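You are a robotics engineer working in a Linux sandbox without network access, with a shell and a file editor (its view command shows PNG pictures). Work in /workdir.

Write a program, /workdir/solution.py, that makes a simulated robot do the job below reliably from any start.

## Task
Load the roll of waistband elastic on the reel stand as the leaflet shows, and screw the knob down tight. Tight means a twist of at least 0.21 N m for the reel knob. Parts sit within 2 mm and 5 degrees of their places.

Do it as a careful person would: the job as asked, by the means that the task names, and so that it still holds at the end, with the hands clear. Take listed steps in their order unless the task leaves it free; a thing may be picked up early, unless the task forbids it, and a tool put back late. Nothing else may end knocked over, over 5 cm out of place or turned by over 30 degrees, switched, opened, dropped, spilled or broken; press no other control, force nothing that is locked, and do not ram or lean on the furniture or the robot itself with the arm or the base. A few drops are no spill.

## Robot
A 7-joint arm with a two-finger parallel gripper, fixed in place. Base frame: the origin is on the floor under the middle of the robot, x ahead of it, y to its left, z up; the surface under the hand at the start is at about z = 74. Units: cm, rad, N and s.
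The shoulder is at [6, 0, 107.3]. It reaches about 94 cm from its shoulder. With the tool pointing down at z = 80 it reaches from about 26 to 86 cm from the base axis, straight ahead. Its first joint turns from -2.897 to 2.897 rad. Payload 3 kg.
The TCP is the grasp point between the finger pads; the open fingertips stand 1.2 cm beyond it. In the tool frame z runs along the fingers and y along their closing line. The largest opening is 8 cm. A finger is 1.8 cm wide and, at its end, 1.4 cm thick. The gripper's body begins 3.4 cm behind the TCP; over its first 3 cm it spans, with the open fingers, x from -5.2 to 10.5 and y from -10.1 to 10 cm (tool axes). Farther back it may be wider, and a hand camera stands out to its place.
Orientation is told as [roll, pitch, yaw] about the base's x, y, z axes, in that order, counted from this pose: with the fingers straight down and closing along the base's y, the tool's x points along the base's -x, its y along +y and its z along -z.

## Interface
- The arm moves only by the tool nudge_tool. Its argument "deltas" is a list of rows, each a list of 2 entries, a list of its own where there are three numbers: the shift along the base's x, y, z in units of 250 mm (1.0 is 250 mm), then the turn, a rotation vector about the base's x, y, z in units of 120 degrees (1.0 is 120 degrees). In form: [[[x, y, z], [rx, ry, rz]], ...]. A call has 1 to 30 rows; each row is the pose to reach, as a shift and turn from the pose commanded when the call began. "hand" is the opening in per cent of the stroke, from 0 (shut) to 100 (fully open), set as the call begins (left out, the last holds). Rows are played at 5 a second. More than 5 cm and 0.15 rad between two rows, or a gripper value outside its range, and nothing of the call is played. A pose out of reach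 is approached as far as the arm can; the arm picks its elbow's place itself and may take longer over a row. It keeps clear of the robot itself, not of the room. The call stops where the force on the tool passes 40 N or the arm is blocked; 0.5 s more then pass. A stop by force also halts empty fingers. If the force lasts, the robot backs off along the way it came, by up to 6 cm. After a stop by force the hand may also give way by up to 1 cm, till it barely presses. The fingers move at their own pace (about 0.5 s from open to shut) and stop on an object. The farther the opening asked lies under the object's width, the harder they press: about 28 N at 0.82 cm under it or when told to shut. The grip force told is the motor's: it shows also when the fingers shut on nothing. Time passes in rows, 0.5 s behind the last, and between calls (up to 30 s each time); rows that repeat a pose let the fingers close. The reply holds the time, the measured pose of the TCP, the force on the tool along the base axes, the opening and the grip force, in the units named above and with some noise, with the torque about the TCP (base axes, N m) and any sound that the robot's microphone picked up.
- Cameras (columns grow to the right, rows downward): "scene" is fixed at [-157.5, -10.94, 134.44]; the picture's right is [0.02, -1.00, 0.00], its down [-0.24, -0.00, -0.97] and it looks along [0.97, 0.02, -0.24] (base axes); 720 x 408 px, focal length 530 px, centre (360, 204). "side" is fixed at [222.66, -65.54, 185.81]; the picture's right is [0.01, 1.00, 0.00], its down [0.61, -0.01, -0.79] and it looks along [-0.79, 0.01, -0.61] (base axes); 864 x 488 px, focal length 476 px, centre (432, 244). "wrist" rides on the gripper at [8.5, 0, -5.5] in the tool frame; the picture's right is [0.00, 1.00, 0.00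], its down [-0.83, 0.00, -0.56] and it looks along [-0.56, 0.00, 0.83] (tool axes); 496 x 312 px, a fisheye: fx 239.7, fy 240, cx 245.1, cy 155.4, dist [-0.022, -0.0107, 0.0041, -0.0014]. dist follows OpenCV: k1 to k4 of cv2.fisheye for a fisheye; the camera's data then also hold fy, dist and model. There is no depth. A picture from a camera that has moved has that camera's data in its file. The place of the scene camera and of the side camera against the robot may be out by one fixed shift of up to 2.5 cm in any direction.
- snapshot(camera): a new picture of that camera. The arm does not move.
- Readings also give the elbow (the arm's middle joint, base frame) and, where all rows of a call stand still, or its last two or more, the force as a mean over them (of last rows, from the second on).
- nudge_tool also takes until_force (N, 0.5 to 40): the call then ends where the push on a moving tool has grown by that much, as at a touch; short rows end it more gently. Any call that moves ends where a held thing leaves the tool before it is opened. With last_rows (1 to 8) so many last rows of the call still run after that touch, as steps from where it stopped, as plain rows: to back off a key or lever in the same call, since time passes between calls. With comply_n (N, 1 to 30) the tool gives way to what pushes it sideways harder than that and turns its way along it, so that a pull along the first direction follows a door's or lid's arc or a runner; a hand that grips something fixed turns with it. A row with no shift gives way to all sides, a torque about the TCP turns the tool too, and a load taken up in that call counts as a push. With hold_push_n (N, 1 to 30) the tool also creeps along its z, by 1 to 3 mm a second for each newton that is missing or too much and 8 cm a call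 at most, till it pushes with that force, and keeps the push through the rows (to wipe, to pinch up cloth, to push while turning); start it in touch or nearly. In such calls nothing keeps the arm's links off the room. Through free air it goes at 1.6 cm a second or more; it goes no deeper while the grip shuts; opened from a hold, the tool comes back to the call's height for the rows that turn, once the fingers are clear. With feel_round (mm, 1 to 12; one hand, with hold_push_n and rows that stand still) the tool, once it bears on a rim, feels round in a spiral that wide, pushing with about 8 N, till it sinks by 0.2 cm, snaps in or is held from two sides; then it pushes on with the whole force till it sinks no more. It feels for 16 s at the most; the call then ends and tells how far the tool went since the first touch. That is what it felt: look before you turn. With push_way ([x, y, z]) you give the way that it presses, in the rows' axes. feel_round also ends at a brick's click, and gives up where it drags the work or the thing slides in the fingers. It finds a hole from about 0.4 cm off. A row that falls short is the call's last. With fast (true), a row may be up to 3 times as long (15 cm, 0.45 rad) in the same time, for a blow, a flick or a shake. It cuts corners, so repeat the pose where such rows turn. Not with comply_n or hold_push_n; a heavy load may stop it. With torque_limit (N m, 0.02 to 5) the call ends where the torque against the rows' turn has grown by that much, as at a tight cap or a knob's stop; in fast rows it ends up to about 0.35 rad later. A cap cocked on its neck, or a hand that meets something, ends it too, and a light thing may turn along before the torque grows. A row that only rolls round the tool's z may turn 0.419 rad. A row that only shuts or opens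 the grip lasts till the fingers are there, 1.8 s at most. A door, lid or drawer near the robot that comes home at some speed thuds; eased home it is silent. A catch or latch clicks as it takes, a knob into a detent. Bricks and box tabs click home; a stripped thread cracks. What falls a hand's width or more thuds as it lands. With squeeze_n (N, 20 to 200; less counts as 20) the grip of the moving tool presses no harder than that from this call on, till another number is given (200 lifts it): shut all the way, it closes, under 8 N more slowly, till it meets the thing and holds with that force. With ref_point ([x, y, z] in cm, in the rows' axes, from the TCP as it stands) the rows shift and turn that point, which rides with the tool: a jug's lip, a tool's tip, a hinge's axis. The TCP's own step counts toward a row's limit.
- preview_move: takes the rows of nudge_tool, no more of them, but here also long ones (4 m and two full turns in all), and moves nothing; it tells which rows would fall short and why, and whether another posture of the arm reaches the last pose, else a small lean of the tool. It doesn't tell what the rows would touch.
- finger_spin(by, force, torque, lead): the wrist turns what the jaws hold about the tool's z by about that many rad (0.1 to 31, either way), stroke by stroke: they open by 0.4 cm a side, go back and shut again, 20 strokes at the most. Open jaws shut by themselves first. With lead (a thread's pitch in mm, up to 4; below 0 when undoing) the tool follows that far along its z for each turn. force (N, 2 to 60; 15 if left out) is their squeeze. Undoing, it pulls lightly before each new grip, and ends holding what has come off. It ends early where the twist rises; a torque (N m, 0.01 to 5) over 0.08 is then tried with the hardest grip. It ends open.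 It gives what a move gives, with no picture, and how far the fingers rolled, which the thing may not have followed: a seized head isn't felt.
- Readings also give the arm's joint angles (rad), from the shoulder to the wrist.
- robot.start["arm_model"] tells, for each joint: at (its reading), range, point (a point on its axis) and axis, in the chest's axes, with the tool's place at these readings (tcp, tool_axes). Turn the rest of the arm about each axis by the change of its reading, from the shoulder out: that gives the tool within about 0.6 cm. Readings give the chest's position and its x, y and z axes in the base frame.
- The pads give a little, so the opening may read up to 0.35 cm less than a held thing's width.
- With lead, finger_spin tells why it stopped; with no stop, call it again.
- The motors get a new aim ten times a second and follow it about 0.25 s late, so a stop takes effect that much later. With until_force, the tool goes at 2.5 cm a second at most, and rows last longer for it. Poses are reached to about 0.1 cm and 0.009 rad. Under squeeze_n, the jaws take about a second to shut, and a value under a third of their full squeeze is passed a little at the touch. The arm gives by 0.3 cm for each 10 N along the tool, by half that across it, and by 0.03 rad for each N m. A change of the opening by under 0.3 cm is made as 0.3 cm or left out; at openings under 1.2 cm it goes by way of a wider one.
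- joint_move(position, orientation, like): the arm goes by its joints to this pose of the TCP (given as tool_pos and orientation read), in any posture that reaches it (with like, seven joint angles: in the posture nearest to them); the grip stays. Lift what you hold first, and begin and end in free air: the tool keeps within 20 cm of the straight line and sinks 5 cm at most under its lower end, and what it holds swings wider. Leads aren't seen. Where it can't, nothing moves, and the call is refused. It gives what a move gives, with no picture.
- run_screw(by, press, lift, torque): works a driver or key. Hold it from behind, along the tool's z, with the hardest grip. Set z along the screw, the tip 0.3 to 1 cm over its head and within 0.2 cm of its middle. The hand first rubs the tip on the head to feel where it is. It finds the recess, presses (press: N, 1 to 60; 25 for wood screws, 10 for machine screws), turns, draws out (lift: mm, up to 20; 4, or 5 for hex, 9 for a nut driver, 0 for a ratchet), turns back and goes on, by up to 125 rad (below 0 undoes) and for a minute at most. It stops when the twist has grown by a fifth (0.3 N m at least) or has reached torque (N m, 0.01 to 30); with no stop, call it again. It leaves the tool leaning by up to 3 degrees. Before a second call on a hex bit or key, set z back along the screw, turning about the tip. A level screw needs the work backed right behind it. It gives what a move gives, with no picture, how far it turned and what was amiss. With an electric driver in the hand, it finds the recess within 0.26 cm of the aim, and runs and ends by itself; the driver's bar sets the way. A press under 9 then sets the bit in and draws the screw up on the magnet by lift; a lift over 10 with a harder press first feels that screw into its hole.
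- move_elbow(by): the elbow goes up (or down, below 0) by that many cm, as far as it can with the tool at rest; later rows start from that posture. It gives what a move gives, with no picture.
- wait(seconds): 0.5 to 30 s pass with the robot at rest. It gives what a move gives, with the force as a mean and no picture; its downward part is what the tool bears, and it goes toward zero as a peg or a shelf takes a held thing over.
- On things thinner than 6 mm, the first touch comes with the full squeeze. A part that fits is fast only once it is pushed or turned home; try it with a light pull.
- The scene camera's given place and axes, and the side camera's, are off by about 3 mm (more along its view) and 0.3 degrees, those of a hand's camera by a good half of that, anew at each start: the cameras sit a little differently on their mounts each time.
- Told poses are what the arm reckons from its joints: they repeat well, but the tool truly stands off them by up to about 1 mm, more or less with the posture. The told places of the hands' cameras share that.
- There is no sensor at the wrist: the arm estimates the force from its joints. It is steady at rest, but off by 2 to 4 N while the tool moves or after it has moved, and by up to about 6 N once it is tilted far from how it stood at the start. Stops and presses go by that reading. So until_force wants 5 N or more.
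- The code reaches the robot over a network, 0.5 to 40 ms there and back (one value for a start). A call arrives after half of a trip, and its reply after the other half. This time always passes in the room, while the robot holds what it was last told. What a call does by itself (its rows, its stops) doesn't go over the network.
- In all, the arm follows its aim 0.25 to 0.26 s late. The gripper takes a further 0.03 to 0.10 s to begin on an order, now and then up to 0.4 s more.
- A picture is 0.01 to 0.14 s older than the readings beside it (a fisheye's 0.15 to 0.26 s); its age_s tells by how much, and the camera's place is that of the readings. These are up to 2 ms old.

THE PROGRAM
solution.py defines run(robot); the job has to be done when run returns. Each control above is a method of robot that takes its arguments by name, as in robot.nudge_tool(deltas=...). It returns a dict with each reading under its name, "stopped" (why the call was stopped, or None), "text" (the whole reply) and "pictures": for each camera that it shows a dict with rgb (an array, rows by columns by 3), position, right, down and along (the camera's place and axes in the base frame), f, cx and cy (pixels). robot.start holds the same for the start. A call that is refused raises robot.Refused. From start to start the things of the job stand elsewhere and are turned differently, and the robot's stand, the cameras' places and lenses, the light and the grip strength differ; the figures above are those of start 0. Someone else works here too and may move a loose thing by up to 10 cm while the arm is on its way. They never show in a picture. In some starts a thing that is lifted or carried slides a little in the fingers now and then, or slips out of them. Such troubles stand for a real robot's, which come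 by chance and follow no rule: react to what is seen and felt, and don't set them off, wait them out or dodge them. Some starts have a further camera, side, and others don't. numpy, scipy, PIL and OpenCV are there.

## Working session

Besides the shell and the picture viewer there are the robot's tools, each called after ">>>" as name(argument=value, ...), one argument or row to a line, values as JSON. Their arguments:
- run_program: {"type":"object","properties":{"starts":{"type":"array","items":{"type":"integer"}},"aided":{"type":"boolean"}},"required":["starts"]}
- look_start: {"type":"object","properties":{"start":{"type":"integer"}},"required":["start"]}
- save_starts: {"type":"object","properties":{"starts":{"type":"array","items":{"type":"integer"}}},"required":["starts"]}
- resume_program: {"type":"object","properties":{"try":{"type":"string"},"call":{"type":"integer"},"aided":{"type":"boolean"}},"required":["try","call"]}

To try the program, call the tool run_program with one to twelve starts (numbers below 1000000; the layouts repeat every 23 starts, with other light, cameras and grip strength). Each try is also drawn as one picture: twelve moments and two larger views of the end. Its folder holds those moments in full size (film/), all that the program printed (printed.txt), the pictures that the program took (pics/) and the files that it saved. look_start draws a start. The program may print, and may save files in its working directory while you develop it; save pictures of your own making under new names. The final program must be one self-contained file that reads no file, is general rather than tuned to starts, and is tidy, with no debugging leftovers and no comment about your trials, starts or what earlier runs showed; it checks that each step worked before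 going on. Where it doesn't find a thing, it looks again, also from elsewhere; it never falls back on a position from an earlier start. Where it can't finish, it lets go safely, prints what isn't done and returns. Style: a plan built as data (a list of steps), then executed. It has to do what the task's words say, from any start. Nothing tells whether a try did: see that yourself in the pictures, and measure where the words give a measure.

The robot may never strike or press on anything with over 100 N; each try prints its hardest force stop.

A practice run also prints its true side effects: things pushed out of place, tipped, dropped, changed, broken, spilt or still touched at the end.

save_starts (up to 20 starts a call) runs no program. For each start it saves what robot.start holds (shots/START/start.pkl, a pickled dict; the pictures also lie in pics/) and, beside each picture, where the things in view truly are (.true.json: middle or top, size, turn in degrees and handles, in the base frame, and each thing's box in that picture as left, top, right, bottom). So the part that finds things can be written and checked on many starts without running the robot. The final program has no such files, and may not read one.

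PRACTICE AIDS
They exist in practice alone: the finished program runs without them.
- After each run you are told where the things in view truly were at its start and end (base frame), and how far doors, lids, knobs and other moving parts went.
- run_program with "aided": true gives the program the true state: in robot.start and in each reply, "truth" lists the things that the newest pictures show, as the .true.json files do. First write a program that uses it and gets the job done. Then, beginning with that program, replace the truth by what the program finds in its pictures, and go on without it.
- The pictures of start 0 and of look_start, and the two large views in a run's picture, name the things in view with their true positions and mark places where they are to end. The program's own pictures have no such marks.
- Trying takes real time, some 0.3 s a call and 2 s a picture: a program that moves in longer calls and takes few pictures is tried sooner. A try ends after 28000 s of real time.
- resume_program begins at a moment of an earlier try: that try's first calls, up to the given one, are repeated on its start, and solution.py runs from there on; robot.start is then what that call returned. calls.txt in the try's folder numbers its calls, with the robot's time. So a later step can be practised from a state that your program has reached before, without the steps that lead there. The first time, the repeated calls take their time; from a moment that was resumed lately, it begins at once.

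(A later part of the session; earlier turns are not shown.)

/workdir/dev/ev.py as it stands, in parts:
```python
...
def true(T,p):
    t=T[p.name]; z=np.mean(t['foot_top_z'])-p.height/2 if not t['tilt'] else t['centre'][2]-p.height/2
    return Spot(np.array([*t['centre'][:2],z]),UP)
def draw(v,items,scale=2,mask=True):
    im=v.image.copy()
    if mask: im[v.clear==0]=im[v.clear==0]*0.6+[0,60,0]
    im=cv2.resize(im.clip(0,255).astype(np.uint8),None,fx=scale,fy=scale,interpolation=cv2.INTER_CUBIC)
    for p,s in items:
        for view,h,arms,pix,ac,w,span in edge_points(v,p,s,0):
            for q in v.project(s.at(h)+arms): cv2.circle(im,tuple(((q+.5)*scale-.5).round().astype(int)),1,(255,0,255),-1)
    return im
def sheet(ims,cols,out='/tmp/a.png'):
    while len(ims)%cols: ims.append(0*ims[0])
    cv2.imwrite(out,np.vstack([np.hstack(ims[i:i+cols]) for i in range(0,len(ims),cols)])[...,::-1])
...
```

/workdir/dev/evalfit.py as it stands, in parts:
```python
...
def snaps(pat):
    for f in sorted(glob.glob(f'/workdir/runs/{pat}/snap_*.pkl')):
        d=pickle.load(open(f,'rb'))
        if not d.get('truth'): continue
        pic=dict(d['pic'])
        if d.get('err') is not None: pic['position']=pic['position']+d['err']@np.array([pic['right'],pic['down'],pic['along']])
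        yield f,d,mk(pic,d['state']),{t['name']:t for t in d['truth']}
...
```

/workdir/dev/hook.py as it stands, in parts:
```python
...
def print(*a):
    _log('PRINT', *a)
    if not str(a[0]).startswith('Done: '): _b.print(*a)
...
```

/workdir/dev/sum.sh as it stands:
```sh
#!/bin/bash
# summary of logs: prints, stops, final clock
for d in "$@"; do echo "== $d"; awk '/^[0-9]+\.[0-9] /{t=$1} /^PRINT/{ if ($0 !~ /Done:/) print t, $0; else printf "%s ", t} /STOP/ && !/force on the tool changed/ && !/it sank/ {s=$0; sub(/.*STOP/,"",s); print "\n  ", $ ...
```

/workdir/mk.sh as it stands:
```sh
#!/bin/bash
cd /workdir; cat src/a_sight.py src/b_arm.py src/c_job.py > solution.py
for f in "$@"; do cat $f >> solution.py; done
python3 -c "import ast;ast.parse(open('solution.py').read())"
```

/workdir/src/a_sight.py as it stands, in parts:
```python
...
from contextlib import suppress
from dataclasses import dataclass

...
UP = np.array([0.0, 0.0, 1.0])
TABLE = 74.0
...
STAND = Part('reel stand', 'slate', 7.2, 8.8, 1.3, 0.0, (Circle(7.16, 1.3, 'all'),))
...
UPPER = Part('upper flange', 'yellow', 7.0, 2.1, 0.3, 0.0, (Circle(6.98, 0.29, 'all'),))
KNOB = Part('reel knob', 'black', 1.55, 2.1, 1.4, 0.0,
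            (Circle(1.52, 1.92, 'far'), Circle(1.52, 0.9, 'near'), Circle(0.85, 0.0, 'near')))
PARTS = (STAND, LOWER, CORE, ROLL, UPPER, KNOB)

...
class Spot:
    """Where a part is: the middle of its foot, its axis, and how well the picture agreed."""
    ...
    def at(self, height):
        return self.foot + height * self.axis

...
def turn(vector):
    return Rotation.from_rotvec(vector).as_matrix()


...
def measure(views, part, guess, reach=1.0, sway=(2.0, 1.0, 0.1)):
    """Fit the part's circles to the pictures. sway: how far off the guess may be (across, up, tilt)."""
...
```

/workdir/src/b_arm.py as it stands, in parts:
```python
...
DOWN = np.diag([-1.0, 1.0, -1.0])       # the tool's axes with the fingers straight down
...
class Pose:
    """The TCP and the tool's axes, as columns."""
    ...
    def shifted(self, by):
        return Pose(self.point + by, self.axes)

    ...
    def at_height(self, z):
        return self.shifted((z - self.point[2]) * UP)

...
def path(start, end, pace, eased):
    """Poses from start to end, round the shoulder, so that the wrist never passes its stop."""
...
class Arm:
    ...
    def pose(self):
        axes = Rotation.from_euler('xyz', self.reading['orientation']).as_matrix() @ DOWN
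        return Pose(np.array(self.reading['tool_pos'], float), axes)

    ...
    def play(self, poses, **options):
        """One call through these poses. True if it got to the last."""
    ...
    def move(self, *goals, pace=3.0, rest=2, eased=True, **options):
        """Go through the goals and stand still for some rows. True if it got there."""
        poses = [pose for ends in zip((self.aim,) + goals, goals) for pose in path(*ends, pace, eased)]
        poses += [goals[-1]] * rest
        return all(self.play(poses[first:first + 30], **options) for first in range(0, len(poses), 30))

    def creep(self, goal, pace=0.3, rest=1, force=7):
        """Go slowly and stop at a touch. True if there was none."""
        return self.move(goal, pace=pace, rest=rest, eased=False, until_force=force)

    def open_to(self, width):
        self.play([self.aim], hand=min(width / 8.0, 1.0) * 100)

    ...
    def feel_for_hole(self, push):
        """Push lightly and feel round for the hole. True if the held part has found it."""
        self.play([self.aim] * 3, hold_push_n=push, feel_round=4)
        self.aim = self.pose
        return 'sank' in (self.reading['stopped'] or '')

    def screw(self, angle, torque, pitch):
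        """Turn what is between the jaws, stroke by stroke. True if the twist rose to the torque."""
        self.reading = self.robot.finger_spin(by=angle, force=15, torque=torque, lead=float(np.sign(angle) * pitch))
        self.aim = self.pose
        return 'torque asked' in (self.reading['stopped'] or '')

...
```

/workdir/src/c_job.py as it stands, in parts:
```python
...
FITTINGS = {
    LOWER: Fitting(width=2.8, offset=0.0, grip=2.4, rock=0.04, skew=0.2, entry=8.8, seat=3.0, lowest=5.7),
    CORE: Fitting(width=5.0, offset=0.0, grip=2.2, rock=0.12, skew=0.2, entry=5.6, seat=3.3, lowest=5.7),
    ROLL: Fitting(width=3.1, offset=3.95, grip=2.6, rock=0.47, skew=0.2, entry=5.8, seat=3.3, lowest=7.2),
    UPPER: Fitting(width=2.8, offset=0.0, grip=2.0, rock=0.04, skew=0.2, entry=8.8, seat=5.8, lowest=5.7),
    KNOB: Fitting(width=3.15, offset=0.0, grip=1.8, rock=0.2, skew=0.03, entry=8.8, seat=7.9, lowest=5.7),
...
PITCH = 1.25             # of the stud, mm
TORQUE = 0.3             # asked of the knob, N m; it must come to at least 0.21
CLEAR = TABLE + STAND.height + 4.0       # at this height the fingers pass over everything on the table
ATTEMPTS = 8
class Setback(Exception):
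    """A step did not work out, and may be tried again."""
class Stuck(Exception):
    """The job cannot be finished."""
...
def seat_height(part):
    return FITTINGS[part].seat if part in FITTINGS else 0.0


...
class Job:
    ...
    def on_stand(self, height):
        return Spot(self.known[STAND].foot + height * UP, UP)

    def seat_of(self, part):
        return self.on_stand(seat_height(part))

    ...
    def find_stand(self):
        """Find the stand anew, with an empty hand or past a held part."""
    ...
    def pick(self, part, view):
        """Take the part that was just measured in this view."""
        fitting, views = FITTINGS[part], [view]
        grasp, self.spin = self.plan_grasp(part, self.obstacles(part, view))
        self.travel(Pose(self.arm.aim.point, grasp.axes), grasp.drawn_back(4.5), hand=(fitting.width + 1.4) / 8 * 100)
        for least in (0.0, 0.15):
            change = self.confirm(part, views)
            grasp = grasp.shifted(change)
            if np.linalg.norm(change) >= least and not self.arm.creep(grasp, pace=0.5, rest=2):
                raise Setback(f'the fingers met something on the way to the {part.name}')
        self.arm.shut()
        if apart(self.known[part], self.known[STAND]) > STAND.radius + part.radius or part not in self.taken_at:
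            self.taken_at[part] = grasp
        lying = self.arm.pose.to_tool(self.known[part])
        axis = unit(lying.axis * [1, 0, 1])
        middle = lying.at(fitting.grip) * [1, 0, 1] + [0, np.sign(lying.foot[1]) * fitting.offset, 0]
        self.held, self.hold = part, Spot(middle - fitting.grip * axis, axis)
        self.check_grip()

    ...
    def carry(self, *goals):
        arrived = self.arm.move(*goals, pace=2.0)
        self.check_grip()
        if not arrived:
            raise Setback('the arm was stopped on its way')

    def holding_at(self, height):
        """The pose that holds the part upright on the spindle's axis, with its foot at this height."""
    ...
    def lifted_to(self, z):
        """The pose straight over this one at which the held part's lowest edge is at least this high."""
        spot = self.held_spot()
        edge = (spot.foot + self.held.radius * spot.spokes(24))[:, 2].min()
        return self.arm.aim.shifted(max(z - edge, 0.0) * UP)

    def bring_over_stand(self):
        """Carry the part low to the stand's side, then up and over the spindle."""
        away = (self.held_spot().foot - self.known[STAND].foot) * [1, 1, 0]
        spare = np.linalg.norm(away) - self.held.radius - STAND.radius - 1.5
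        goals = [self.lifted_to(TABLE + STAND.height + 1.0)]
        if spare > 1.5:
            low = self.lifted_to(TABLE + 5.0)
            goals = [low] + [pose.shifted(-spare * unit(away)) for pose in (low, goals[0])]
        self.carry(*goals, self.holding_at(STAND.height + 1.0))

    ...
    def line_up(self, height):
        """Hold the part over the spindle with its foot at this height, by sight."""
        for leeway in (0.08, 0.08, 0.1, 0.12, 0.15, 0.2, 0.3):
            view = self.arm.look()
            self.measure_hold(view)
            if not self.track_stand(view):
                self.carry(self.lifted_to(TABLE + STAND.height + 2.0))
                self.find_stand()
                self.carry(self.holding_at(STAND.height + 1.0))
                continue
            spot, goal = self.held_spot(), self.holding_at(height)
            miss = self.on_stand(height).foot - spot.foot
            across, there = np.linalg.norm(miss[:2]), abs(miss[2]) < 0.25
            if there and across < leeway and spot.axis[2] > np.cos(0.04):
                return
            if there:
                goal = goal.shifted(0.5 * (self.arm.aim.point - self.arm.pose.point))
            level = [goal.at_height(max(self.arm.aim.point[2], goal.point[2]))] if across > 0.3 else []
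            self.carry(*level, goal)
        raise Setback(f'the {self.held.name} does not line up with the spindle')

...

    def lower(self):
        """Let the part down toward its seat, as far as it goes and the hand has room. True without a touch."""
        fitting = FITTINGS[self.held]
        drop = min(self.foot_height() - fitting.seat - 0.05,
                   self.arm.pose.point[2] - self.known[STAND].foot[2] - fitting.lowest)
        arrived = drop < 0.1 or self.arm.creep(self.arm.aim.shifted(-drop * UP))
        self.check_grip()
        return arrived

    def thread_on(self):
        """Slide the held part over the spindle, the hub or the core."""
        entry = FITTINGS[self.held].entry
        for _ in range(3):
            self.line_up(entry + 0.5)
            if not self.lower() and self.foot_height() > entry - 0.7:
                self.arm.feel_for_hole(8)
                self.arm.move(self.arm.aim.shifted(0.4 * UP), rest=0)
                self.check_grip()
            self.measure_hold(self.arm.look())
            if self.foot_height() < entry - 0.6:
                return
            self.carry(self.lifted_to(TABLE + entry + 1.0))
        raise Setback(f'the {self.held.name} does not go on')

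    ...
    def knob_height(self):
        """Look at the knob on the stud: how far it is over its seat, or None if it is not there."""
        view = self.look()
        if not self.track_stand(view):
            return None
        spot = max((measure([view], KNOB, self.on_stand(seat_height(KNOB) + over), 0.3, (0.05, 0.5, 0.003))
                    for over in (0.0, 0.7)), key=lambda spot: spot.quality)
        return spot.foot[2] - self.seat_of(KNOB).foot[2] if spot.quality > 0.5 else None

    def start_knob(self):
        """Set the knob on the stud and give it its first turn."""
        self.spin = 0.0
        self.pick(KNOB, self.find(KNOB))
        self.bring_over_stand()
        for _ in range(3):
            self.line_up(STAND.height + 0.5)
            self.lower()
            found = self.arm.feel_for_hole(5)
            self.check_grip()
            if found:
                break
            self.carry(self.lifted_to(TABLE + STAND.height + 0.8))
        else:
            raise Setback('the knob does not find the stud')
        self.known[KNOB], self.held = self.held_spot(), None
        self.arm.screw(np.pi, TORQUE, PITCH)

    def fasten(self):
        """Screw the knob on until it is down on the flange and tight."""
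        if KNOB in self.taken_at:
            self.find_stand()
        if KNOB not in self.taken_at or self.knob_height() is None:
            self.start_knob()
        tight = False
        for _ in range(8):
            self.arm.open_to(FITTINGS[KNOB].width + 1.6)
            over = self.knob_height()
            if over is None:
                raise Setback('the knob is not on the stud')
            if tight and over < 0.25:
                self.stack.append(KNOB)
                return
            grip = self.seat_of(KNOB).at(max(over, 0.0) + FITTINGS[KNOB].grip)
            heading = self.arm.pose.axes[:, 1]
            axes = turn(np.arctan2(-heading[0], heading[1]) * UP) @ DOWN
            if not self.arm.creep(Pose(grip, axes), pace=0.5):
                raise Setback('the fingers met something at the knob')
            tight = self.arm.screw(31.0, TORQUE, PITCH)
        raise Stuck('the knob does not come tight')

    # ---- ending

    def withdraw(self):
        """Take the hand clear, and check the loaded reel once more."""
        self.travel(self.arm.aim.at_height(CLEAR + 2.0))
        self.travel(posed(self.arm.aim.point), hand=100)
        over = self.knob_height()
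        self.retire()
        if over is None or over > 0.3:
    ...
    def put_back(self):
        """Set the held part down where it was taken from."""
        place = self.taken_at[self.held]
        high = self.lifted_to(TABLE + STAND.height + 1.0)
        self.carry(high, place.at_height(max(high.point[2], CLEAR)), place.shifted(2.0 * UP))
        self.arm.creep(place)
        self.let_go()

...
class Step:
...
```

>>> resume_program(
  try="011_start5",
  call=105,
  aided=true,
)

```text
start 5: the program ran to its end; ended at 178 s after 36 calls; force stops 1, the hardest at 40 N; side effects: reel knob is still touched; picture: runs/014_start5/film.png
truly, at the start (base frame, cm): reel stand middle [63.7, -24.6, 78.4], turned -84.0 degrees; lower flange middle [50.4, -2.8, 76.1], turned -72.0 degrees; reel core middle [53.5, -41.0, 76.0], turned -90.0 degrees; elastic roll middle [69.5, -46.6, 76.0], turned -68.0 degrees; upper flange middle [70.5, -4.5, 75.8], turned -90.0 degrees; reel knob middle [53.5, -49.0, 75.8], turned -90.0 degrees; elastic board middle [61.0, -44.5, 74.4], turned -90.0 degrees
truly, at the end (base frame, cm): reel stand middle [63.8, -24.7, 78.4], turned -84.0 degrees; lower flange middle [63.9, -24.7, 78.3], turned -90.0 degrees; reel core middle [63.9, -24.7, 78.5], turned -68.0 degrees; elastic roll middle [63.9, -24.6, 78.5], turned -54.0 degrees; upper flange middle [63.9, -24.7, 80.8], turned -110.0 degrees; reel knob middle [63.8, -24.7, 83.7], turned -68.0 degrees; elastic board middle [61.0, -44.5, 74.4], turned -90.0 degrees; flange board middle [62.5, -4.5, 74.4], turned -90.0 degrees; leaflet middle [89.5, -24.5, 87.3], turned -90.0 degrees
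[63.7, -24.6, 80.8], 79.8, 0)]
   touch [63.66, -24.52, 84.52] F [-2.5, 1.2, 1.0] stopped in row 4: the force on the tool changed by as much as was aske  t 153.2 [('knob', [63.7, -24.6, 83.7], 82.6, 0), ('ange', [63.7, -24.6, 80.8], 79.8, 0)]
over [0.25, 0, 0] [64.0, -24.51, 85.14] F [-0.7, -0.3, -0.3]   t 155.2 [('knob', [64.0, -24.6, 84.3], 83.3, 0), ('ange', [63.7, -24.6, 80.8], 79.8, 0)]
   touch [64.0, -24.51, 84.68] F [-0.6, 0.4, 0.7] stopped in row 5: the force on the tool changed by as much as was aske  t 156.7 [('knob', [64.0, -24.6, 83.8], 82.8, 0), ('ange', [63.7, -24.6, 80.8], 79.8, 0)]
over [0.35, 0, 0] [64.02, -24.52, 85.14] F [0.2, 1.2, -1.2]   t 158.5 [('knob', [64.0, -24.6, 84.3], 83.3, 0), ('ange', [63.7, -24.6, 80.8], 79.8, 0)]
   touch [64.03, -24.52, 84.67] F [-0.1, 0.1, -2.0] stopped in row 5: the force on the tool changed by as much as was aske  t 160.0 [('knob', [64.1, -24.6, 83.8], 82.8, 0), ('ange', [63.7, -24.6, 80.8], 79.8, 0)]
over [0, -0.2, 0] [63.61, -24.69, 85.16] F [-0.6, 2.3, -2.2]   t 161.9 [('knob', [63.7, -24.7, 84.3], 83.3, 0), ('ange', [63.7, -24.6, 80.8], 79.8, 0)]
   touch [63.6, -24.78, 84.68] F [-1.1, 1.0, 1.1] stopped in row 4: the force on the tool changed by as much as was aske  t 163.3 [('knob', [63.6, -24.8, 83.8], 82.8, 0), ('ange', [63.7, -24.6, 80.8], 79.8, 0)]
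over [0, -0.3, 0] [63.6, -24.74, 85.15] F [-0.7, 0.7, 0.1]   t 165.1 [('knob', [63.6, -24.8, 84.3], 83.2, 0), ('ange', [63.7, -24.6, 80.8], 79.8, 0)]
   touch [63.65, -24.83, 84.67] F [-0.8, 0.3, 2.8] stopped in row 5: the force on the tool changed by as much as was aske  t 166.7 [('knob', [63.7, -24.9, 83.8], 82.8, 0), ('ange', [63.7, -24.6, 80.8], 79.8, 0)]
over [-0.3, 0, 0] [63.33, -24.46, 85.16] F [-2.5, 0.8, -0.9]   t 168.5 [('knob', [63.4, -24.5, 84.3], 83.3, 0), ('ange', [63.7, -24.6, 80.8], 79.8, 0)]
   touch [63.38, -24.43, 84.68] F [-1.3, 1.1, 0.7] stopped in row 5: the force on the tool changed by as much as was aske  t 170.0 [('knob', [63.4, -24.5, 83.8], 82.8, 0), ('ange', [63.7, -24.6, 80.8], 79.8, 0)]
0.4 touch [63.93, -24.59, 84.75] F [-0.6, -0.2, 0.9] stopped in row 4: the force on the tool passed its limit at 40 N (the   t 173.0 [('knob', [64.0, -24.6, 83.9], 82.9, 0), ('ange', [63.7, -24.6, 80.8], 79.8, 0)]
felt [63.76, -24.59, 84.51] F [-0.3, 0.1, 0.3] stopped in row 3: it sank and bears again, or is held from two sides;  [-0.19, 0.0, -0.15] t 178.4 [('knob', [63.8, -24.7, 83.7], 82.6, 0), ('ange', [63.9, -24.7, 80.8], 79.8, 0)]
```

```bash
cd /workdir && ls -d runs/01[3-9]* && head -8 $(ls -d runs/01[3-9]* | tail -1)/printed.txt | cut -c1-260
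```

```text
runs/013_start5
runs/014_start5
begin [63.64, -24.52, 85.17] F [0.2, 1.3, -1.1]   t 150.6 [('knob', [63.8, -24.6, 84.3], 83.3, 0), ('ange', [63.7, -24.6, 80.8], 79.8, 0)]
over [0.15, 0, 0] [63.76, -24.51, 85.16] F [-0.1, 1.8, -0.8]   t 151.8 [('knob', [63.9, -24.6, 84.3], 83.3, 0), ('ange', [63.7, -24.6, 80.8], 79.8, 0)]
   touch [63.66, -24.52, 84.52] F [-2.5, 1.2, 1.0] stopped in row 4: the force on the tool changed by as much as was aske  t 153.2 [('knob', [63.7, -24.6, 83.7], 82.6, 0), ('ange', [63.7, -24.6, 80.8], 79.8, 0)]
over [0.25, 0, 0] [64.0, -24.51, 85.14] F [-0.7, -0.3, -0.3]   t 155.2 [('knob', [64.0, -24.6, 84.3], 83.3, 0), ('ange', [63.7, -24.6, 80.8], 79.8, 0)]
   touch [64.0, -24.51, 84.68] F [-0.6, 0.4, 0.7] stopped in row 5: the force on the tool changed by as much as was aske  t 156.7 [('knob', [64.0, -24.6, 83.8], 82.8, 0), ('ange', [63.7, -24.6, 80.8], 79.8, 0)]
over [0.35, 0, 0] [64.02, -24.52, 85.14] F [0.2, 1.2, -1.2]   t 158.5 [('knob', [64.0, -24.6, 84.3], 83.3, 0), ('ange', [63.7, -24.6, 80.8], 79.8, 0)]
   touch [64.03, -24.52, 84.67] F [-0.1, 0.1, -2.0] stopped in row 5: the force on the tool changed by as much as was aske  t 160.0 [('knob', [64.1, -24.6, 83.8], 82.8, 0), ('ange', [63.7, -24.6, 80.8], 79.8, 0)]
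over [0, -0.2, 0] [63.61, -24.69, 85.16] F [-0.6, 2.3, -2.2]   t 161.9 [('knob', [63.7, -24.7, 84.3], 83.3, 0), ('ange', [63.7, -24.6, 80.8], 79.8, 0)]
```

```bash
cd /workdir && python3 - <<'E'
s=open('src/a_sight.py').read()
s=s.replace("from dataclasses import dataclass","from dataclasses import dataclass, replace")
s=s.replace("PARTS = (STAND,","KNOB_CROWN = replace(KNOB, circles=KNOB.circles[:1])      # on the reel, the knob's lower edges lie in shadow\nPARTS = (STAND,")
open('src/a_sight.py','w').write(s)

s=open('src/b_arm.py').read()
s=s.replace('''        """Push lightly and feel round for the hole. True if the held part has found it."""
        self.play([self.aim] * 3, hold_push_n=push, feel_round=4)
        self.aim = self.pose
        return 'sank' in (self.reading['stopped'] or '')
''','''        """Push lightly and feel round for the hole. True if the held part sank in, or is held sideways."""
        touch = self.pose.point
        self.play([self.aim] * 3, hold_push_n=push, feel_round=4)
        self.aim = self.pose
        return 'sank' in (self.reading['stopped'] or '') or np.linalg.norm((self.pose.point - touch)[:2]) < 0.2
''')
open('src/b_arm.py','w').write(s)

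s=open('src/c_job.py').read()
s=s.replace('''TORQUE = 0.3             # asked of the knob, N m; it must come to at least 0.21
''','''TORQUES = (0.3, 0.3, 0.3, 0.3, 0.25, 0.25)      # N m asked of the knob, call by call; tight is 0.21 or more
OVER = STAND.height + 1.5                # a carried part's foot passes over the spindle at this height
''')
s=s.replace("goals = [self.lifted_to(TABLE + STAND.height + 1.0)]","goals = [self.lifted_to(TABLE + OVER)]")
s=s.replace("self.carry(*goals, self.holding_at(STAND.height + 1.0))","self.carry(*goals, self.holding_at(OVER))")
s=s.replace('''                self.carry(self.lifted_to(TABLE + STAND.height + 2.0))
                self.find_stand()
                self.carry(self.holding_at(STAND.height + 1.0))''','''                self.carry(self.lifted_to(TABLE + OVER))
                self.find_stand()
                self.carry(self.holding_at(OVER))''')
s=s.replace("high = self.lifted_to(TABLE + STAND.height + 1.0)","high = self.lifted_to(TABLE + OVER)")
s=s.replace('''    def lower(self):''','''    def lower(self, pace):''')
s=s.replace("self.arm.creep(self.arm.aim.shifted(-drop * UP))","self.arm.creep(self.arm.aim.shifted(-drop * UP), pace)")
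s=s.replace("if not self.lower() and","if not self.lower(0.25) and")
s=s.replace("            self.lower()\n","            self.lower(0.1)\n")
s=s.replace("self.arm.creep(grasp, pace=0.5, rest=2)","self.arm.creep(grasp, pace=0.4, rest=2)")
s=s.replace("measure([view], KNOB, self.on_stand(seat_height(KNOB) + over), 0.3, (0.05, 0.5, 0.003))","measure([view], KNOB_CROWN, self.on_stand(seat_height(KNOB) + over), 0.3, (0.05, 0.5, 0.003))")
s=s.replace("self.arm.screw(np.pi, TORQUE, PITCH)","self.arm.screw(np.pi, TORQUES[0], PITCH)")
old=s[s.index("        tight = False\n"):s.index("    # ---- ending")]
new='''        over = self.knob_between_jaws()
        for torque in TORQUES:
            heading = self.arm.pose.axes[:, 1]
            upright = turn(np.arctan2(-heading[0], heading[1]) * UP) @ DOWN
            if not self.arm.creep(Pose(self.seat_of(KNOB).at(max(over, 0.0) + FITTINGS[KNOB].grip), upright)):
                raise Setback('the fingers met something at the knob')
            tight = self.arm.screw(31.0, torque, PITCH)
            over = self.knob_between_jaws()
            if tight and over < 0.2:
                return
        raise Stuck('the knob does not come tight')

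    def knob_between_jaws(self):
        """Open the jaws round the knob and give its height over its seat."""
        self.arm.open_to(FITTINGS[KNOB].width + 1.6)
        over = self.knob_height()
        if over is None:
            raise Setback('the knob is not on the stud')
        return over

'''
s=s.replace(old,new)
open('src/c_job.py','w').write(s)
E
cat > dev/nospin.py <<'E'


def _short(self):
    if KNOB in self.taken_at: self.find_stand()
    self.start_knob()
    print('knob over seat', self.knob_between_jaws())
    self.arm.move(self.arm.aim.at_height(CLEAR + 4))
PLAN = PLAN[:-2] + (Step('knob started', _short),)
E
cat > /tmp/z2.py <<'E'
import sys; sys.path.insert(0,'/workdir/dev')
from evalfit import *
for r in ('011_start5','011_start59','010_start4*'):
    for f,d,v,T in snaps(r):
        if 'upper flange' not in T or T['upper flange']['centre'][2]>81 or T['upper flange']['centre'][2]<80 or d['held']: continue
        u=measure([v],UPPER,true(T,UPPER),.5,(1,.01,.002))
        if u.quality<.5: continue
        S=[measure([v],KNOB_CROWN,Spot(np.r_[u.foot[:2],81.87+o],UP),.3,(.05,.5,.003)) for o in (0,.7)]
        print(f[-26:],d['who'][:30],T.get('reel knob',{}).get('foot_top_z'),[(round(s.foot[2],2),round(s.quality,2)) for s in S])
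E
python3 /tmp/z2.py; ./mk.sh dev/hook.py dev/nospin.py
```

```text
ns/011_start5/snap_037.pkl look<look<is_home [74.8, 76.9] [(np.float64(81.87), 0.0), (np.float64(82.57), 0.0)]
ns/011_start5/snap_038.pkl look<look<close_look [74.8, 76.9] [(np.float64(81.87), 0.0), (np.float64(82.57), 0.0)]
ns/011_start5/snap_043.pkl look<look<knob_height [82.6, 84.7] [(np.float64(82.35), 0.46), (np.float64(82.51), 0.96)]
ns/011_start5/snap_044.pkl look<look<knob_height [82.2, 84.3] [(np.float64(82.19), 0.95), (np.float64(82.19), 0.95)]
ns/011_start5/snap_045.pkl look<look<knob_height [81.9, 84.0] [(np.float64(81.89), 0.96), (np.float64(82.57), 0.0)]
ns/011_start5/snap_046.pkl look<look<knob_height [81.9, 84.0] [(np.float64(81.8), 0.9), (np.float64(82.57), 0.0)]
ns/011_start5/snap_047.pkl look<look<knob_height [81.9, 84.0] [(np.float64(81.82), 1.0), (np.float64(82.57), 0.0)]
s/011_start59/snap_041.pkl look<look<is_home [74.8, 76.9] [(np.float64(81.87), 0.0), (np.float64(82.57), 0.0)]
s/011_start59/snap_042.pkl look<look<close_look [74.8, 76.9] [(np.float64(81.87), 0.0), (np.float64(82.57), 0.0)]
s/011_start59/snap_054.pkl look<look<knob_height [82.6, 84.7] [(np.float64(82.27), 0.49), (np.float64(82.49), 0.79)]
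s/011_start59/snap_055.pkl look<look<knob_height [82.3, 84.4] [(np.float64(82.13), 0.94), (np.float64(82.57), 0.0)]
s/011_start59/snap_056.pkl look<look<knob_height [81.9, 84.0] [(np.float64(81.83), 0.94), (np.float64(82.57), 0.0)]
s/011_start59/snap_057.pkl look<look<knob_height [81.9, 84.0] [(np.float64(81.82), 0.95), (np.float64(82.57), 0.0)]
s/011_start59/snap_058.pkl look<look<knob_height [81.9, 84.0] [(np.float64(81.84), 1.0), (np.float64(82.57), 0.0)]
s/010_start46/snap_055.pkl look<look<is_home [74.8, 76.9] [(np.float64(81.87), 0.0), (np.float64(82.57), 0.0)]
s/010_start46/snap_056.pkl look<look<close_look [74.8, 76.9] [(np.float64(81.87), 0.0), (np.float64(82.57), 0.0)]
s/010_start48/snap_051.pkl look<look<is_home [74.8, 76.9] [(np.float64(81.87), 0.0), (np.float64(82.57), 0.0)]
s/010_start48/snap_052.pkl look<look<close_look [74.8, 76.9] [(np.float64(81.87), 0.0), (np.float64(82.57), 0.0)]
```

```bash
cd /workdir && sed -i 's/for over in (0.0, 0.7))/for over in (0.0, 0.35, 0.7))/' src/c_job.py && ./mk.sh dev/hook.py dev/nospin.py
```

```text
(no output)
```

>>> run_program(
  starts=[70,73,75,79,83,88,90,78],
  aided=true,
)

```text
start 70: the program ran to its end; ended at 188 s after 103 calls; force stops 0; side effects: none; picture: runs/015_start70/film.png
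truly, at the start (base frame, cm): reel stand middle [24.4, 69.8, 78.4], turned 0.0 degrees; lower flange middle [-2.5, 60.8, 76.1], turned 42.0 degrees; reel core middle [39.3, 67.0, 76.0], turned 121.0 degrees; elastic roll middle [41.2, 80.5, 76.0], turned 25.0 degrees; upper flange middle [4.5, 80.5, 75.8], turned 0.0 degrees; reel knob middle [47.6, 65.9, 75.8], turned -177.0 degrees
truly, at the end (base frame, cm): reel stand middle [24.4, 69.8, 78.4], turned 0.0 degrees; lower flange middle [24.4, 69.9, 78.3], turned 16.0 degrees; reel core middle [24.4, 69.9, 78.5], turned 136.0 degrees; elastic roll middle [24.5, 70.0, 78.5], turned 31.0 degrees; upper flange middle [24.4, 69.8, 80.8], turned -20.0 degrees; reel knob middle [24.4, 69.8, 83.6], turned 22.0 degrees; flange board middle [4.5, 72.5, 74.4], turned 0.0 degrees; elastic board middle [44.5, 71.0, 74.4], turned 0.0 degrees; leaflet middle [24.5, 99.5, 87.3], turned 0.0 degrees
knob over seat 0.6809142113846889

start 73: the program ran to its end; ended at 208 s after 121 calls; force stops 0; side effects: none; picture: runs/015_start73/film.png
truly, at the start (base frame, cm): reel stand middle [63.4, -32.1, 78.4], turned -89.0 degrees; lower flange middle [50.9, -10.4, 76.1], turned -97.0 degrees; reel core middle [53.4, -47.8, 76.0], turned -92.0 degrees; elastic roll middle [70.1, -60.3, 76.0], turned -30.0 degrees; upper flange middle [69.4, -6.6, 75.8], turned -88.0 degrees; reel knob middle [53.6, -57.6, 75.8], turned -89.0 degrees
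truly, at the end (base frame, cm): reel stand middle [63.4, -32.1, 78.4], turned -89.0 degrees; lower flange middle [63.3, -32.1, 78.3], turned -109.0 degrees; reel core middle [63.3, -32.1, 78.5], turned -75.0 degrees; elastic roll middle [63.2, -32.1, 78.5], turned -17.0 degrees; upper flange middle [63.4, -32.1, 80.8], turned -111.0 degrees; reel knob middle [63.4, -32.1, 83.6], turned 105.0 degrees; flange board middle [61.6, -14.2, 74.4], turned -88.0 degrees; elastic board middle [61.0, -52.9, 74.4], turned -89.0 degrees; leaflet middle [89.5, -34.5, 87.3], turned -90.0 degrees; layette board middle [48.0, -53.5, 58.6], turned -90.0 degrees
truly, parts that move: pink gift box right side turns from 90 (shut) to 0 (open) degrees: 0 at the start, 0 to 0 on the way, 0 at the end
Trying again: the lower flange is not in the jaws.
Trying again: the upper flange is not in the jaws.
knob over seat 0.6804891830601889

start 75: the program ran to its end; ended at 178 s after 112 calls; force stops 0; side effects: none; picture: runs/015_start75/film.png
truly, at the start (base frame, cm): reel stand middle [30.0, 67.7, 78.4], turned -11.0 degrees; lower flange middle [9.5, 59.5, 76.1], turned 0.0 degrees; reel core middle [46.0, 59.7, 76.0], turned -49.0 degrees; elastic roll middle [57.0, 71.6, 76.0], turned 168.0 degrees; upper flange middle [9.5, 75.5, 75.8], turned 0.0 degrees; reel knob middle [54.0, 58.5, 75.8], turned 0.0 degrees; flange board middle [9.5, 67.5, 74.4], turned 0.0 degrees
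truly, at the end (base frame, cm): reel stand middle [30.0, 67.7, 78.4], turned -11.0 degrees; lower flange middle [30.0, 67.6, 78.3], turned -15.0 degrees; reel core middle [30.0, 67.7, 78.5], turned -35.0 degrees; elastic roll middle [30.0, 67.7, 78.5], turned -176.0 degrees; upper flange middle [30.0, 67.6, 80.8], turned -16.0 degrees; reel knob middle [30.0, 67.7, 83.6], turned -156.0 degrees; elastic board middle [49.5, 66.0, 74.4], turned 0.0 degrees; flange board middle [9.5, 67.5, 74.4], turned 0.0 degrees; leaflet middle [29.5, 94.5, 87.3], turned 0.0 degrees
Trying again: the upper flange is not in the jaws.
knob over seat 0.6802605507318589

start 79: the program ran to its end; ended at 169 s after 99 calls; force stops 0; side effects: none; picture: runs/015_start79/film.png
truly, at the start (base frame, cm): reel stand middle [23.4, 74.8, 78.4], turned -10.0 degrees; lower flange middle [2.5, 61.8, 76.1], turned 145.0 degrees; reel core middle [38.6, 63.4, 76.0], turned 165.0 degrees; elastic roll middle [50.6, 74.5, 76.0], turned -27.0 degrees; upper flange middle [3.5, 80.5, 75.8], turned 1.0 degrees; reel knob middle [49.0, 63.5, 75.8], turned 0.0 degrees; flange board middle [3.6, 72.5, 74.4], turned 1.0 degrees
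truly, at the end (base frame, cm): reel stand middle [23.4, 74.8, 78.4], turned -10.0 degrees; lower flange middle [23.4, 74.8, 78.3], turned 128.0 degrees; reel core middle [23.3, 74.8, 78.5], turned -178.0 degrees; elastic roll middle [23.4, 74.8, 78.5], turned -9.0 degrees; upper flange middle [23.4, 74.9, 80.8], turned -14.0 degrees; reel knob middle [23.4, 74.8, 83.6], turned -158.0 degrees; leaflet middle [24.5, 99.5, 87.3], turned 0.0 degrees; flange board middle [3.6, 72.5, 74.4], turned 1.0 degrees; elastic board middle [44.5, 71.0, 74.4], turned 0.0 degrees
knob over seat 0.6369715867690218

start 83: the program ran to its end; ended at 280 s after 161 calls; force stops 0; side effects: none; picture: runs/015_start83/film.png
truly, at the start (base frame, cm): reel stand middle [62.6, -39.1, 78.4], turned -102.0 degrees; lower flange middle [50.8, -20.7, 76.1], turned -171.0 degrees; reel core middle [53.5, -56.0, 76.0], turned -90.0 degrees; elastic roll middle [71.4, -56.1, 76.0], turned 82.0 degrees; upper flange middle [70.5, -19.5, 75.8], turned -90.0 degrees; reel knob middle [53.5, -64.0, 75.8], turned -90.0 degrees
truly, at the end (base frame, cm): reel stand middle [62.6, -39.1, 78.4], turned -102.0 degrees; lower flange middle [62.6, -39.1, 78.3], turned 180.0 degrees; reel core middle [62.6, -39.1, 78.5], turned -75.0 degrees; elastic roll middle [62.6, -39.1, 78.5], turned 88.0 degrees; upper flange middle [62.5, -39.1, 80.8], turned -110.0 degrees; reel knob middle [59.7, -62.5, 75.8], turned 163.0 degrees; elastic board middle [60.7, -59.2, 74.4], turned -91.0 degrees; flange board middle [62.5, -19.5, 74.4], turned -90.0 degrees
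Trying again: the reel knob is not in the jaws.
Trying again: the fingers met something on the way to the reel knob.
Trying again: the fingers met something on the way to the reel knob.
Trying again: the fingers met something on the way to the reel knob.
Trying again: the fingers met something on the way to the reel knob.
Trying again: the fingers met something on the way to the reel knob.
Trying again: the fingers met something on the way to the reel knob.
Trying again: the fingers met something on the way to the reel knob.
Stopped: too many setbacks. Not done: knob started.

start 88: the program ran to its end; ended at 168 s after 103 calls; force stops 0; side effects: none; picture: runs/015_start88/film.png
truly, at the start (base frame, cm): reel stand middle [58.3, -25.6, 78.4], turned -91.0 degrees; lower flange middle [50.4, -5.6, 76.1], turned 17.0 degrees; reel core middle [53.5, -41.0, 76.0], turned -90.0 degrees; elastic roll middle [67.9, -42.2, 76.0], turned 74.0 degrees; upper flange middle [70.9, 4.5, 75.8], turned -84.0 degrees; reel knob middle [53.5, -49.0, 75.8], turned -90.0 degrees; flange board middle [62.5, -4.5, 74.4], turned -90.0 degrees
truly, at the end (base frame, cm): reel stand middle [58.4, -25.6, 78.4], turned -91.0 degrees; lower flange middle [58.3, -25.6, 78.3], turned -3.0 degrees; elastic roll middle [58.2, -25.7, 78.5], turned 82.0 degrees; upper flange middle [58.4, -25.6, 80.8], turned -114.0 degrees; reel knob middle [58.4, -25.6, 83.6], turned 109.0 degrees; elastic board middle [61.0, -44.5, 74.4], turned -90.0 degrees; flange board middle [62.5, -4.5, 74.4], turned -90.0 degrees; leaflet middle [89.5, -24.5, 87.3], turned -90.0 degrees
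knob over seat 0.6405080059435306

start 90: the program ran to its end; ended at 175 s after 109 calls; force stops 0; side effects: none; picture: runs/015_start90/film.png
truly, at the start (base frame, cm): reel stand middle [59.7, -26.3, 78.4], turned -92.0 degrees; lower flange middle [51.3, 0.8, 76.1], turned 177.0 degrees; reel core middle [54.0, -40.8, 76.0], turned -89.0 degrees; elastic roll middle [71.5, -44.3, 76.0], turned -104.0 degrees; upper flange middle [68.9, 4.2, 75.8], turned -97.0 degrees; reel knob middle [60.4, -39.8, 75.8], turned -168.0 degrees; flange board middle [62.5, -4.5, 74.4], turned -90.0 degrees
truly, at the end (base frame, cm): reel stand middle [59.8, -26.3, 78.4], turned -92.0 degrees; lower flange middle [59.8, -26.3, 78.3], turned 150.0 degrees; reel core middle [59.7, -26.3, 78.5], turned -74.0 degrees; elastic roll middle [59.6, -26.3, 78.5], turned -96.0 degrees; upper flange middle [59.7, -26.3, 80.8], turned -123.0 degrees; reel knob middle [59.8, -26.3, 83.6], turned 20.0 degrees; elastic board middle [61.5, -44.1, 74.4], turned -89.0 degrees; flange board middle [62.5, -4.5, 74.4], turned -90.0 degrees; leaflet middle [89.5, -24.5, 87.3], turned -90.0 degrees
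Trying again: the upper flange is not in the jaws.
knob over seat 0.6585755348850171

start 78: the program ran to its end; ended at 170 s after 101 calls; force stops 0; side effects: none; picture: runs/015_start78/film.png
truly, at the start (base frame, cm): reel stand middle [24.0, 61.3, 78.4], turned -168.0 degrees; lower flange middle [-2.2, 56.2, 76.1], turned 68.0 degrees; reel core middle [40.8, 60.4, 76.0], turned -4.0 degrees; elastic roll middle [53.1, 73.3, 76.0], turned -6.0 degrees; upper flange middle [4.5, 75.5, 75.8], turned 0.0 degrees; reel knob middle [40.7, 68.2, 75.8], turned -10.0 degrees; flange board middle [4.5, 67.5, 74.4], turned 0.0 degrees
truly, at the end (base frame, cm): reel stand middle [24.0, 61.3, 78.4], turned -168.0 degrees; lower flange middle [24.0, 61.3, 78.3], turned 44.0 degrees; reel core middle [23.9, 61.3, 78.5], turned 10.0 degrees; elastic roll middle [23.8, 61.4, 78.5], turned 11.0 degrees; upper flange middle [24.0, 61.3, 80.8], turned -17.0 degrees; reel knob middle [24.0, 61.3, 83.6], turned -180.0 degrees; flange board middle [4.5, 67.5, 74.4], turned 0.0 degrees; elastic board middle [44.8, 67.7, 74.4], turned -4.0 degrees; leaflet middle [24.5, 94.5, 87.3], turned 0.0 degrees
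knob over seat 0.6869123392850298
```

```bash
cd /workdir && dev/sum.sh runs/015_* | cut -c1-200
```

```text
== runs/015_start70
2.8 20.5 24.8 50.9 72.8 119.1 144.8 186.6 PRINT knob over seat 0.6809142113846889
188.3 
== runs/015_start73
7.5 23.0 27.0 
   37.6 carry<bring_over_stand<mount STOP  stopped in row 4: the held thing left the tool; the commanded pose is
37.6 PRINT Trying again: the lower flange is not in the jaws.
63.8 86.5 115.4 
   128.7 carry<bring_over_stand<mount STOP  stopped in row 5: the held thing left the tool; the commanded pose is
128.7 PRINT Trying again: the upper flange is not in the jaws.
152.3 206.2 PRINT knob over seat 0.6804891830601889
207.9 
== runs/015_start75
3.9 19.1 23.1 49.1 72.3 100.9 
   113.6 carry<bring_over_stand<mount STOP  stopped in row 5: the held thing left the tool; the commanded pose is
113.6 PRINT Trying again: the upper flange is not in the jaws.
136.0 176.4 PRINT knob over seat 0.6802605507318589
178.1 
== runs/015_start78
4.4 19.8 24.3 50.2 72.4 100.8 127.2 168.6 PRINT knob over seat 0.6869123392850298
170.2 
== runs/015_start79
5.2 21.1 25.1 50.9 73.4 101.3 126.6 167.5 PRINT knob over seat 0.6369715867690218
169.2 
== runs/015_start83
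3.1 19.2 23.0 48.3 71.0 96.9 121.4 
   135.1 carry<bring_over_stand<start_knob STOP  stopped in row 9: the held thing left the tool; the commanded pose is
135.1 PRINT Trying again: the reel knob is not in the jaws.
155.0 PRINT Trying again: the fingers met something on the way to the reel knob.
174.2 PRINT Trying again: the fingers met something on the way to the reel knob.
193.5 PRINT Trying again: the fingers met something on the way to the reel knob.
212.8 PRINT Trying again: the fingers met something on the way to the reel knob.
231.9 PRINT Trying again: the fingers met something on the way to the reel knob.
250.8 PRINT Trying again: the fingers met something on the way to the reel knob.
270.3 PRINT Trying again: the fingers met something on the way to the reel knob.
271.9 PRINT Stopped: too many setbacks. Not done: knob started.

== runs/015_start88
6.4 22.1 26.3 51.2 73.2 97.5 125.5 166.7 PRINT knob over seat 0.6405080059435306
168.4 
== runs/015_start90
1.6 17.1 21.6 47.9 70.2 94.6 
   109.0 carry<bring_over_stand<mount STOP  stopped in row 9: the held thing left the tool; the commanded pose is
109.0 PRINT Trying again: the upper flange is not in the jaws.
134.0 173.8 PRINT knob over seat 0.6585755348850171
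175.4 
```

```bash
cd /workdir && awk '/Done: put the upper/{f=1} /174.2/{f=0} f' runs/015_start83/log.txt | grep -v "q 0.[0-5]. .*err \[ *-\?[0-9][0-9]" | sed -E 's/; the commanded.*//' | cut -c1-220 | head -60; python3 - <<'E'
import sys; sys.path.insert(0,'/workdir/dev')
from evalfit import *
S=[x for x in snaps('015_start83')]
k=[i for i,x in enumerate(S) if 'close_look' in x[1]['who']]
sel=[x for x in S if x[1]['state']['clock']>135 and x[1]['state']['clock']<175]
print([(x[0][-7:-4],x[1]['who']) for x in sel])
sheet([draw(x[2],[],1,False) for x in sel[:6]],3)
E
```

```text
PRINT Done: put the upper flange on.
124.4 travel<go_over<close_look 12 {'hand': 100} [53.09, -63.44, 86.77] [0.002, 0.003, -0.93] F [-1.1, 1.4, 1.4] Mz -0.16 gap 7.99  
snap 35 look<look<close_look
   fit reel knob sight 1 [ 53.42 -63.96  74.87] tilt [-0.09  0.04] q 0.94 moved [0.07 0.09 0.47] err [-0.08  0.04  0.07]
   fit reel knob sight 1 [ 59.52 -45.53  74.22] tilt [-0.03  0.04] q 0.28 moved [ 0.17  0.27 -0.18] err [ 6.02 18.47 -0.58]
127.9 travel<pick<start_knob 13 {'hand': 56.88} [53.34, -63.84, 81.13] [0.024, -0.024, -1.716] F [-0.2, 0.4, 0.9] Mz -0.03 gap 4.59  
snap 36 look<look<confirm
   fit reel knob confirm 1 [ 53.42 -64.    74.9 ] tilt [-0.02  0.12] q 0.83 moved [-0.   -0.04  0.03] err [-0.08  0.    0.1 ]
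   fit reel knob confirm 2 [ 53.41 -63.95  74.93] tilt [-0.09  0.03] q 0.89 moved [-0.01  0.01  0.06] err [-0.09  0.05  0.13]
131.3 creep<pick<start_knob 14 {'until_force': 7} [53.46, -63.92, 76.73] [0.024, -0.024, -1.716] F [-0.8, -0.5, 1.0] Mz -0.08 gap 4.59  
snap 37 look<look<confirm
   fit reel knob confirm 1 [ 53.45 -63.94  74.88] tilt [-0.01 -0.21] q 0.63 moved [ 0.04  0.02 -0.05] err [-0.05  0.06  0.08]
   fit reel knob confirm 3 [ 53.43 -63.99  74.86] tilt [-0.08  0.04] q 0.77 moved [ 0.02 -0.03 -0.07] err [-0.07  0.02  0.06]
132.9 shut<pick<start_knob 3 {'hand': 0} [53.45, -63.93, 76.73] [0.022, -0.024, -1.716] F [-0.6, -0.7, 0.9] Mz -0.08 gap 3.08  
135.1 carry<bring_over_stand<start_knob 23 {} [57.51, -53.68, 80.92] [0.024, -0.028, -1.718] F [-1.5, -0.7, 0.5] Mz -0.03 gap 0.0 STOP stopped in row 9: the held thing left the tool
      TRUE reel knob [59.8, -62.5, 75.9] tilt 180 yaw 163.0 [74.8, 76.9] in hand [-8.24  3.43  5.34]
PRINT Trying again: the reel knob is not in the jaws.
136.0 open_to<free_hand<carry_out 1 {'hand': 6.25} [57.51, -53.68, 80.93] [0.024, -0.026, -1.716] F [-0.6, 0.0, 0.6] Mz -0.01 gap 0.41  
137.1 free_hand<carry_out<<module> 2 {} [57.42, -53.54, 84.87] [0.023, -0.026, -1.716] F [-0.6, -0.4, 0.7] Mz -0.09 gap 0.41  
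140.6 travel<go_over<close_look 15 {'hand': 100} [62.49, -39.14, 88.83] [0.004, 0.002, -0.604] F [-0.5, -0.7, 1.5] Mz -0.18 gap 7.99  
snap 38 look<look<close_look
   fit upper flange sight 1 [ 62.47 -39.1   79.84] tilt [0.18 0.22] q 1.00 moved [ 0.24 -0.05  0.04] err [-0.03 -0.    0.04]
142.9 travel<go_over<close_look 8 {'hand': 100} [57.53, -53.8, 86.74] [0.0, 0.003, -0.81] F [-1.2, 1.4, 0.5] Mz -0.04 gap 7.99  
snap 39 look<look<close_look
   fit reel knob sight 1 [ 59.73 -62.49  74.09] tilt [-0.21  0.26] q 0.84 moved [ 0.11 -0.15 -0.31] err [-0.07  0.02 -0.66]
   fit reel knob sight 1 [ 60.21 -45.38  74.31] tilt [0.02 0.  ] q 0.33 moved [ 0.09 -0.29 -0.09] err [ 0.41 17.12 -0.44]
   fit reel knob sight 1 [ 57.25 -43.5   74.25] tilt [ 0.   -0.01] q 0.26 moved [-0.12 -0.66 -0.15] err [-2.55 19.   -0.5 ]
   fit reel knob sight 1 [ 62.57 -44.87  74.29] tilt [0.01 0.01] q 0.20 moved [-0.05  0.97 -0.11] err [ 2.77 17.64 -0.46]
   fit reel knob sight 1 [ 59.92 -45.44  74.74] tilt [0.06 0.04] q 0.32 moved [ 0.37 -0.18 -0.56] err [ 0.13 17.06 -0.01]
   fit reel knob sight 1 [ 56.92 -43.58  75.66] tilt [0.01 0.01] q 0.35 moved [-0.14 -0.57  0.36] err [-2.88 18.92  0.91]
   fit reel knob sight 1 [ 61.87 -44.95  75.38] tilt [-0.03  0.01] q 0.18 moved [-0.18  1.06  0.08] err [ 2.07 17.55  0.63]
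   fit reel knob sight 1 [ 56.68 -44.01  76.63] tilt [0.03 0.03] q 0.33 moved [-0.51  0.64 -0.67] err [-3.12 18.49  1.88]
   fit reel knob sight 1 [ 55.09 -42.12  77.21] tilt [ 0.06 -0.  ] q 0.34 moved [-0.6   0.28 -0.09] err [-4.71 20.38  2.46]
   fit reel knob sight 1 [ 59.24 -46.47  77.13] tilt [-0.03  0.01] q 0.25 moved [-0.2  -0.57 -0.17] err [-0.56 16.03  2.38]
   fit reel knob sight 1 [ 56.19 -45.25  78.71] tilt [0.04 0.02] q 0.24 moved [-0.11 -0.29 -0.19] err [-3.61 17.25  3.96]
   fit reel knob sight 1 [ 58.47 -45.46  78.84] tilt [-0.03  0.  ] q 0.13 moved [-0.08  0.75 -0.06] err [-1.33 17.04  4.09]
   fit reel knob sight 1 [ 55.05 -42.71  78.9 ] tilt [0. 0.] q 0.00 moved [0. 0. 0.] err [-4.75 19.79  4.15]
   fit reel knob sight 1 [ 58.   -45.54  79.75] tilt [ 0.01 -0.03] q 0.14 moved [-0.35  0.82  0.05] err [-1.8  16.96  5.  ]
   fit reel knob sight 1 [ 54.42 -43.95  79.81] tilt [-0.01  0.01] q 0.30 moved [-0.43 -1.08  0.11] err [-5.38 18.55  5.06]
   fit reel knob sight 1 [ 57.91 -45.61  80.08] tilt [ 0.   -0.01] q 0.16 moved [-0.22  0.83 -0.02] err [-1.89 16.89  5.33]
   fit reel knob sight 1 [ 54.37 -43.94  79.88] tilt [0.02 0.04] q 0.30 moved [-0.26 -1.   -0.22] err [-5.43 18.56  5.13]
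145.7 travel<go_over<close_look 5 {'hand': 100} [57.46, -59.9, 86.83] [-0.003, 0.0, -0.862] F [-1.1, 2.1, 1.2] Mz -0.07 gap 7.99  
snap 40 look<look<close_look
   fit reel knob sight 1 [ 59.7  -62.47  74.19] tilt [-0.19  0.15] q 0.99 moved [ 0.14 -0.31 -0.21] err [-0.1   0.04 -0.56]
   fit reel knob sight 1 [ 64.24 -45.13  74.13] tilt [0.   0.03] q 0.30 moved [-0.07 -0.22 -0.27] err [ 4.44 17.37 -0.62]
   fit reel knob sight 1 [ 60.28 -45.29  74.47] tilt [-0.02  0.01] q 0.19 moved [-0.04  0.12  0.07] err [ 0.48 17.21 -0.28]
   fit reel knob sight 1 [ 67.08 -45.33  74.46] tilt [-0.01 -0.02] q 0.20 moved [ 0.27 -1.17  0.06] err [ 7.28 17.17 -0.29]
   fit reel knob sight 1 [ 63.64 -45.62  74.97] tilt [-0.01  0.18] q 0.34 moved [ 0.11 -0.32 -0.33] err [ 3.84 16.88  0.22]
   fit reel knob sight 1 [ 59.29 -45.94  76.3 ] tilt [-0.14 -0.31] q 0.33 moved [-0.98 -0.38  1.  ] err [-0.51 16.56  1.55]
   fit reel knob sight 1 [ 66.35 -45.79  75.22] tilt [-0.04 -0.03] q 0.21 moved [ 0.33 -1.23 -0.08] err [ 6.55 16.71  0.47]
   fit reel knob sight 1 [ 59.52 -46.67  77.13] tilt [0.03 0.17] q 0.28 moved [ 0.05 -0.04 -0.17] err [-0.28 15.83  2.38]
   fit reel knob sight 1 [ 61.95 -46.87  77.02] tilt [-0.06  0.12] q 0.30 moved [-0.27 -0.48 -0.28] err [ 2.15 15.63  2.27]
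   fit reel knob sight 1 [ 60.53 -46.87  78.74] tilt [0.04 0.06] q 0.23 moved [-0.85  0.29 -0.16] err [ 0.73 15.63  3.99]
   fit reel knob sight 1 [ 59.95 -47.15  79.73] tilt [ 0.02 -0.06] q 0.21 moved [-1.    0.39  0.03] err [ 0.15 15.35  4.98]
151.7 travel<pick<start_knob 22 {'hand': 56.88} [59.14, -61.9, 80.62] [0.18, 0.002, -2.428] F [-1.0, -0.3, 1.3] Mz -0.13 gap 4.59  
snap 41 look<look<confirm
   fit reel knob confirm 1 [ 59.73 -62.45  74.22] tilt [-0.29  0.38] q 0.81 moved [0.03 0.01 0.03] err [-0.08  0.05 -0.53]
   fit reel knob confirm 2 [ 59.71 -62.48  74.17] tilt [-0.23  0.2 ] q 0.90 moved [ 0.01 -0.01 -0.02] err [-0.09  0.03 -0.58]
155.0 creep<pick<start_knob 14 {'until_force': 7} [59.66, -62.47, 76.66] [0.178, 0.0, -2.428] F [-1.2, -1.2, 0.9] Mz 0.06 gap 4.59 STOP stopped in row 13: the force on the tool changed by as much as was asked
PRINT Trying again: the fingers met something on the way to the reel knob.
[('038', 'look<look<close_look'), ('039', 'look<look<close_look'), ('040', 'look<look<close_look'), ('041', 'look<look<confirm'), ('042', 'look<look<close_look'), ('043', 'look<look<close_look'), ('044', 'look<look<confirm')]
```

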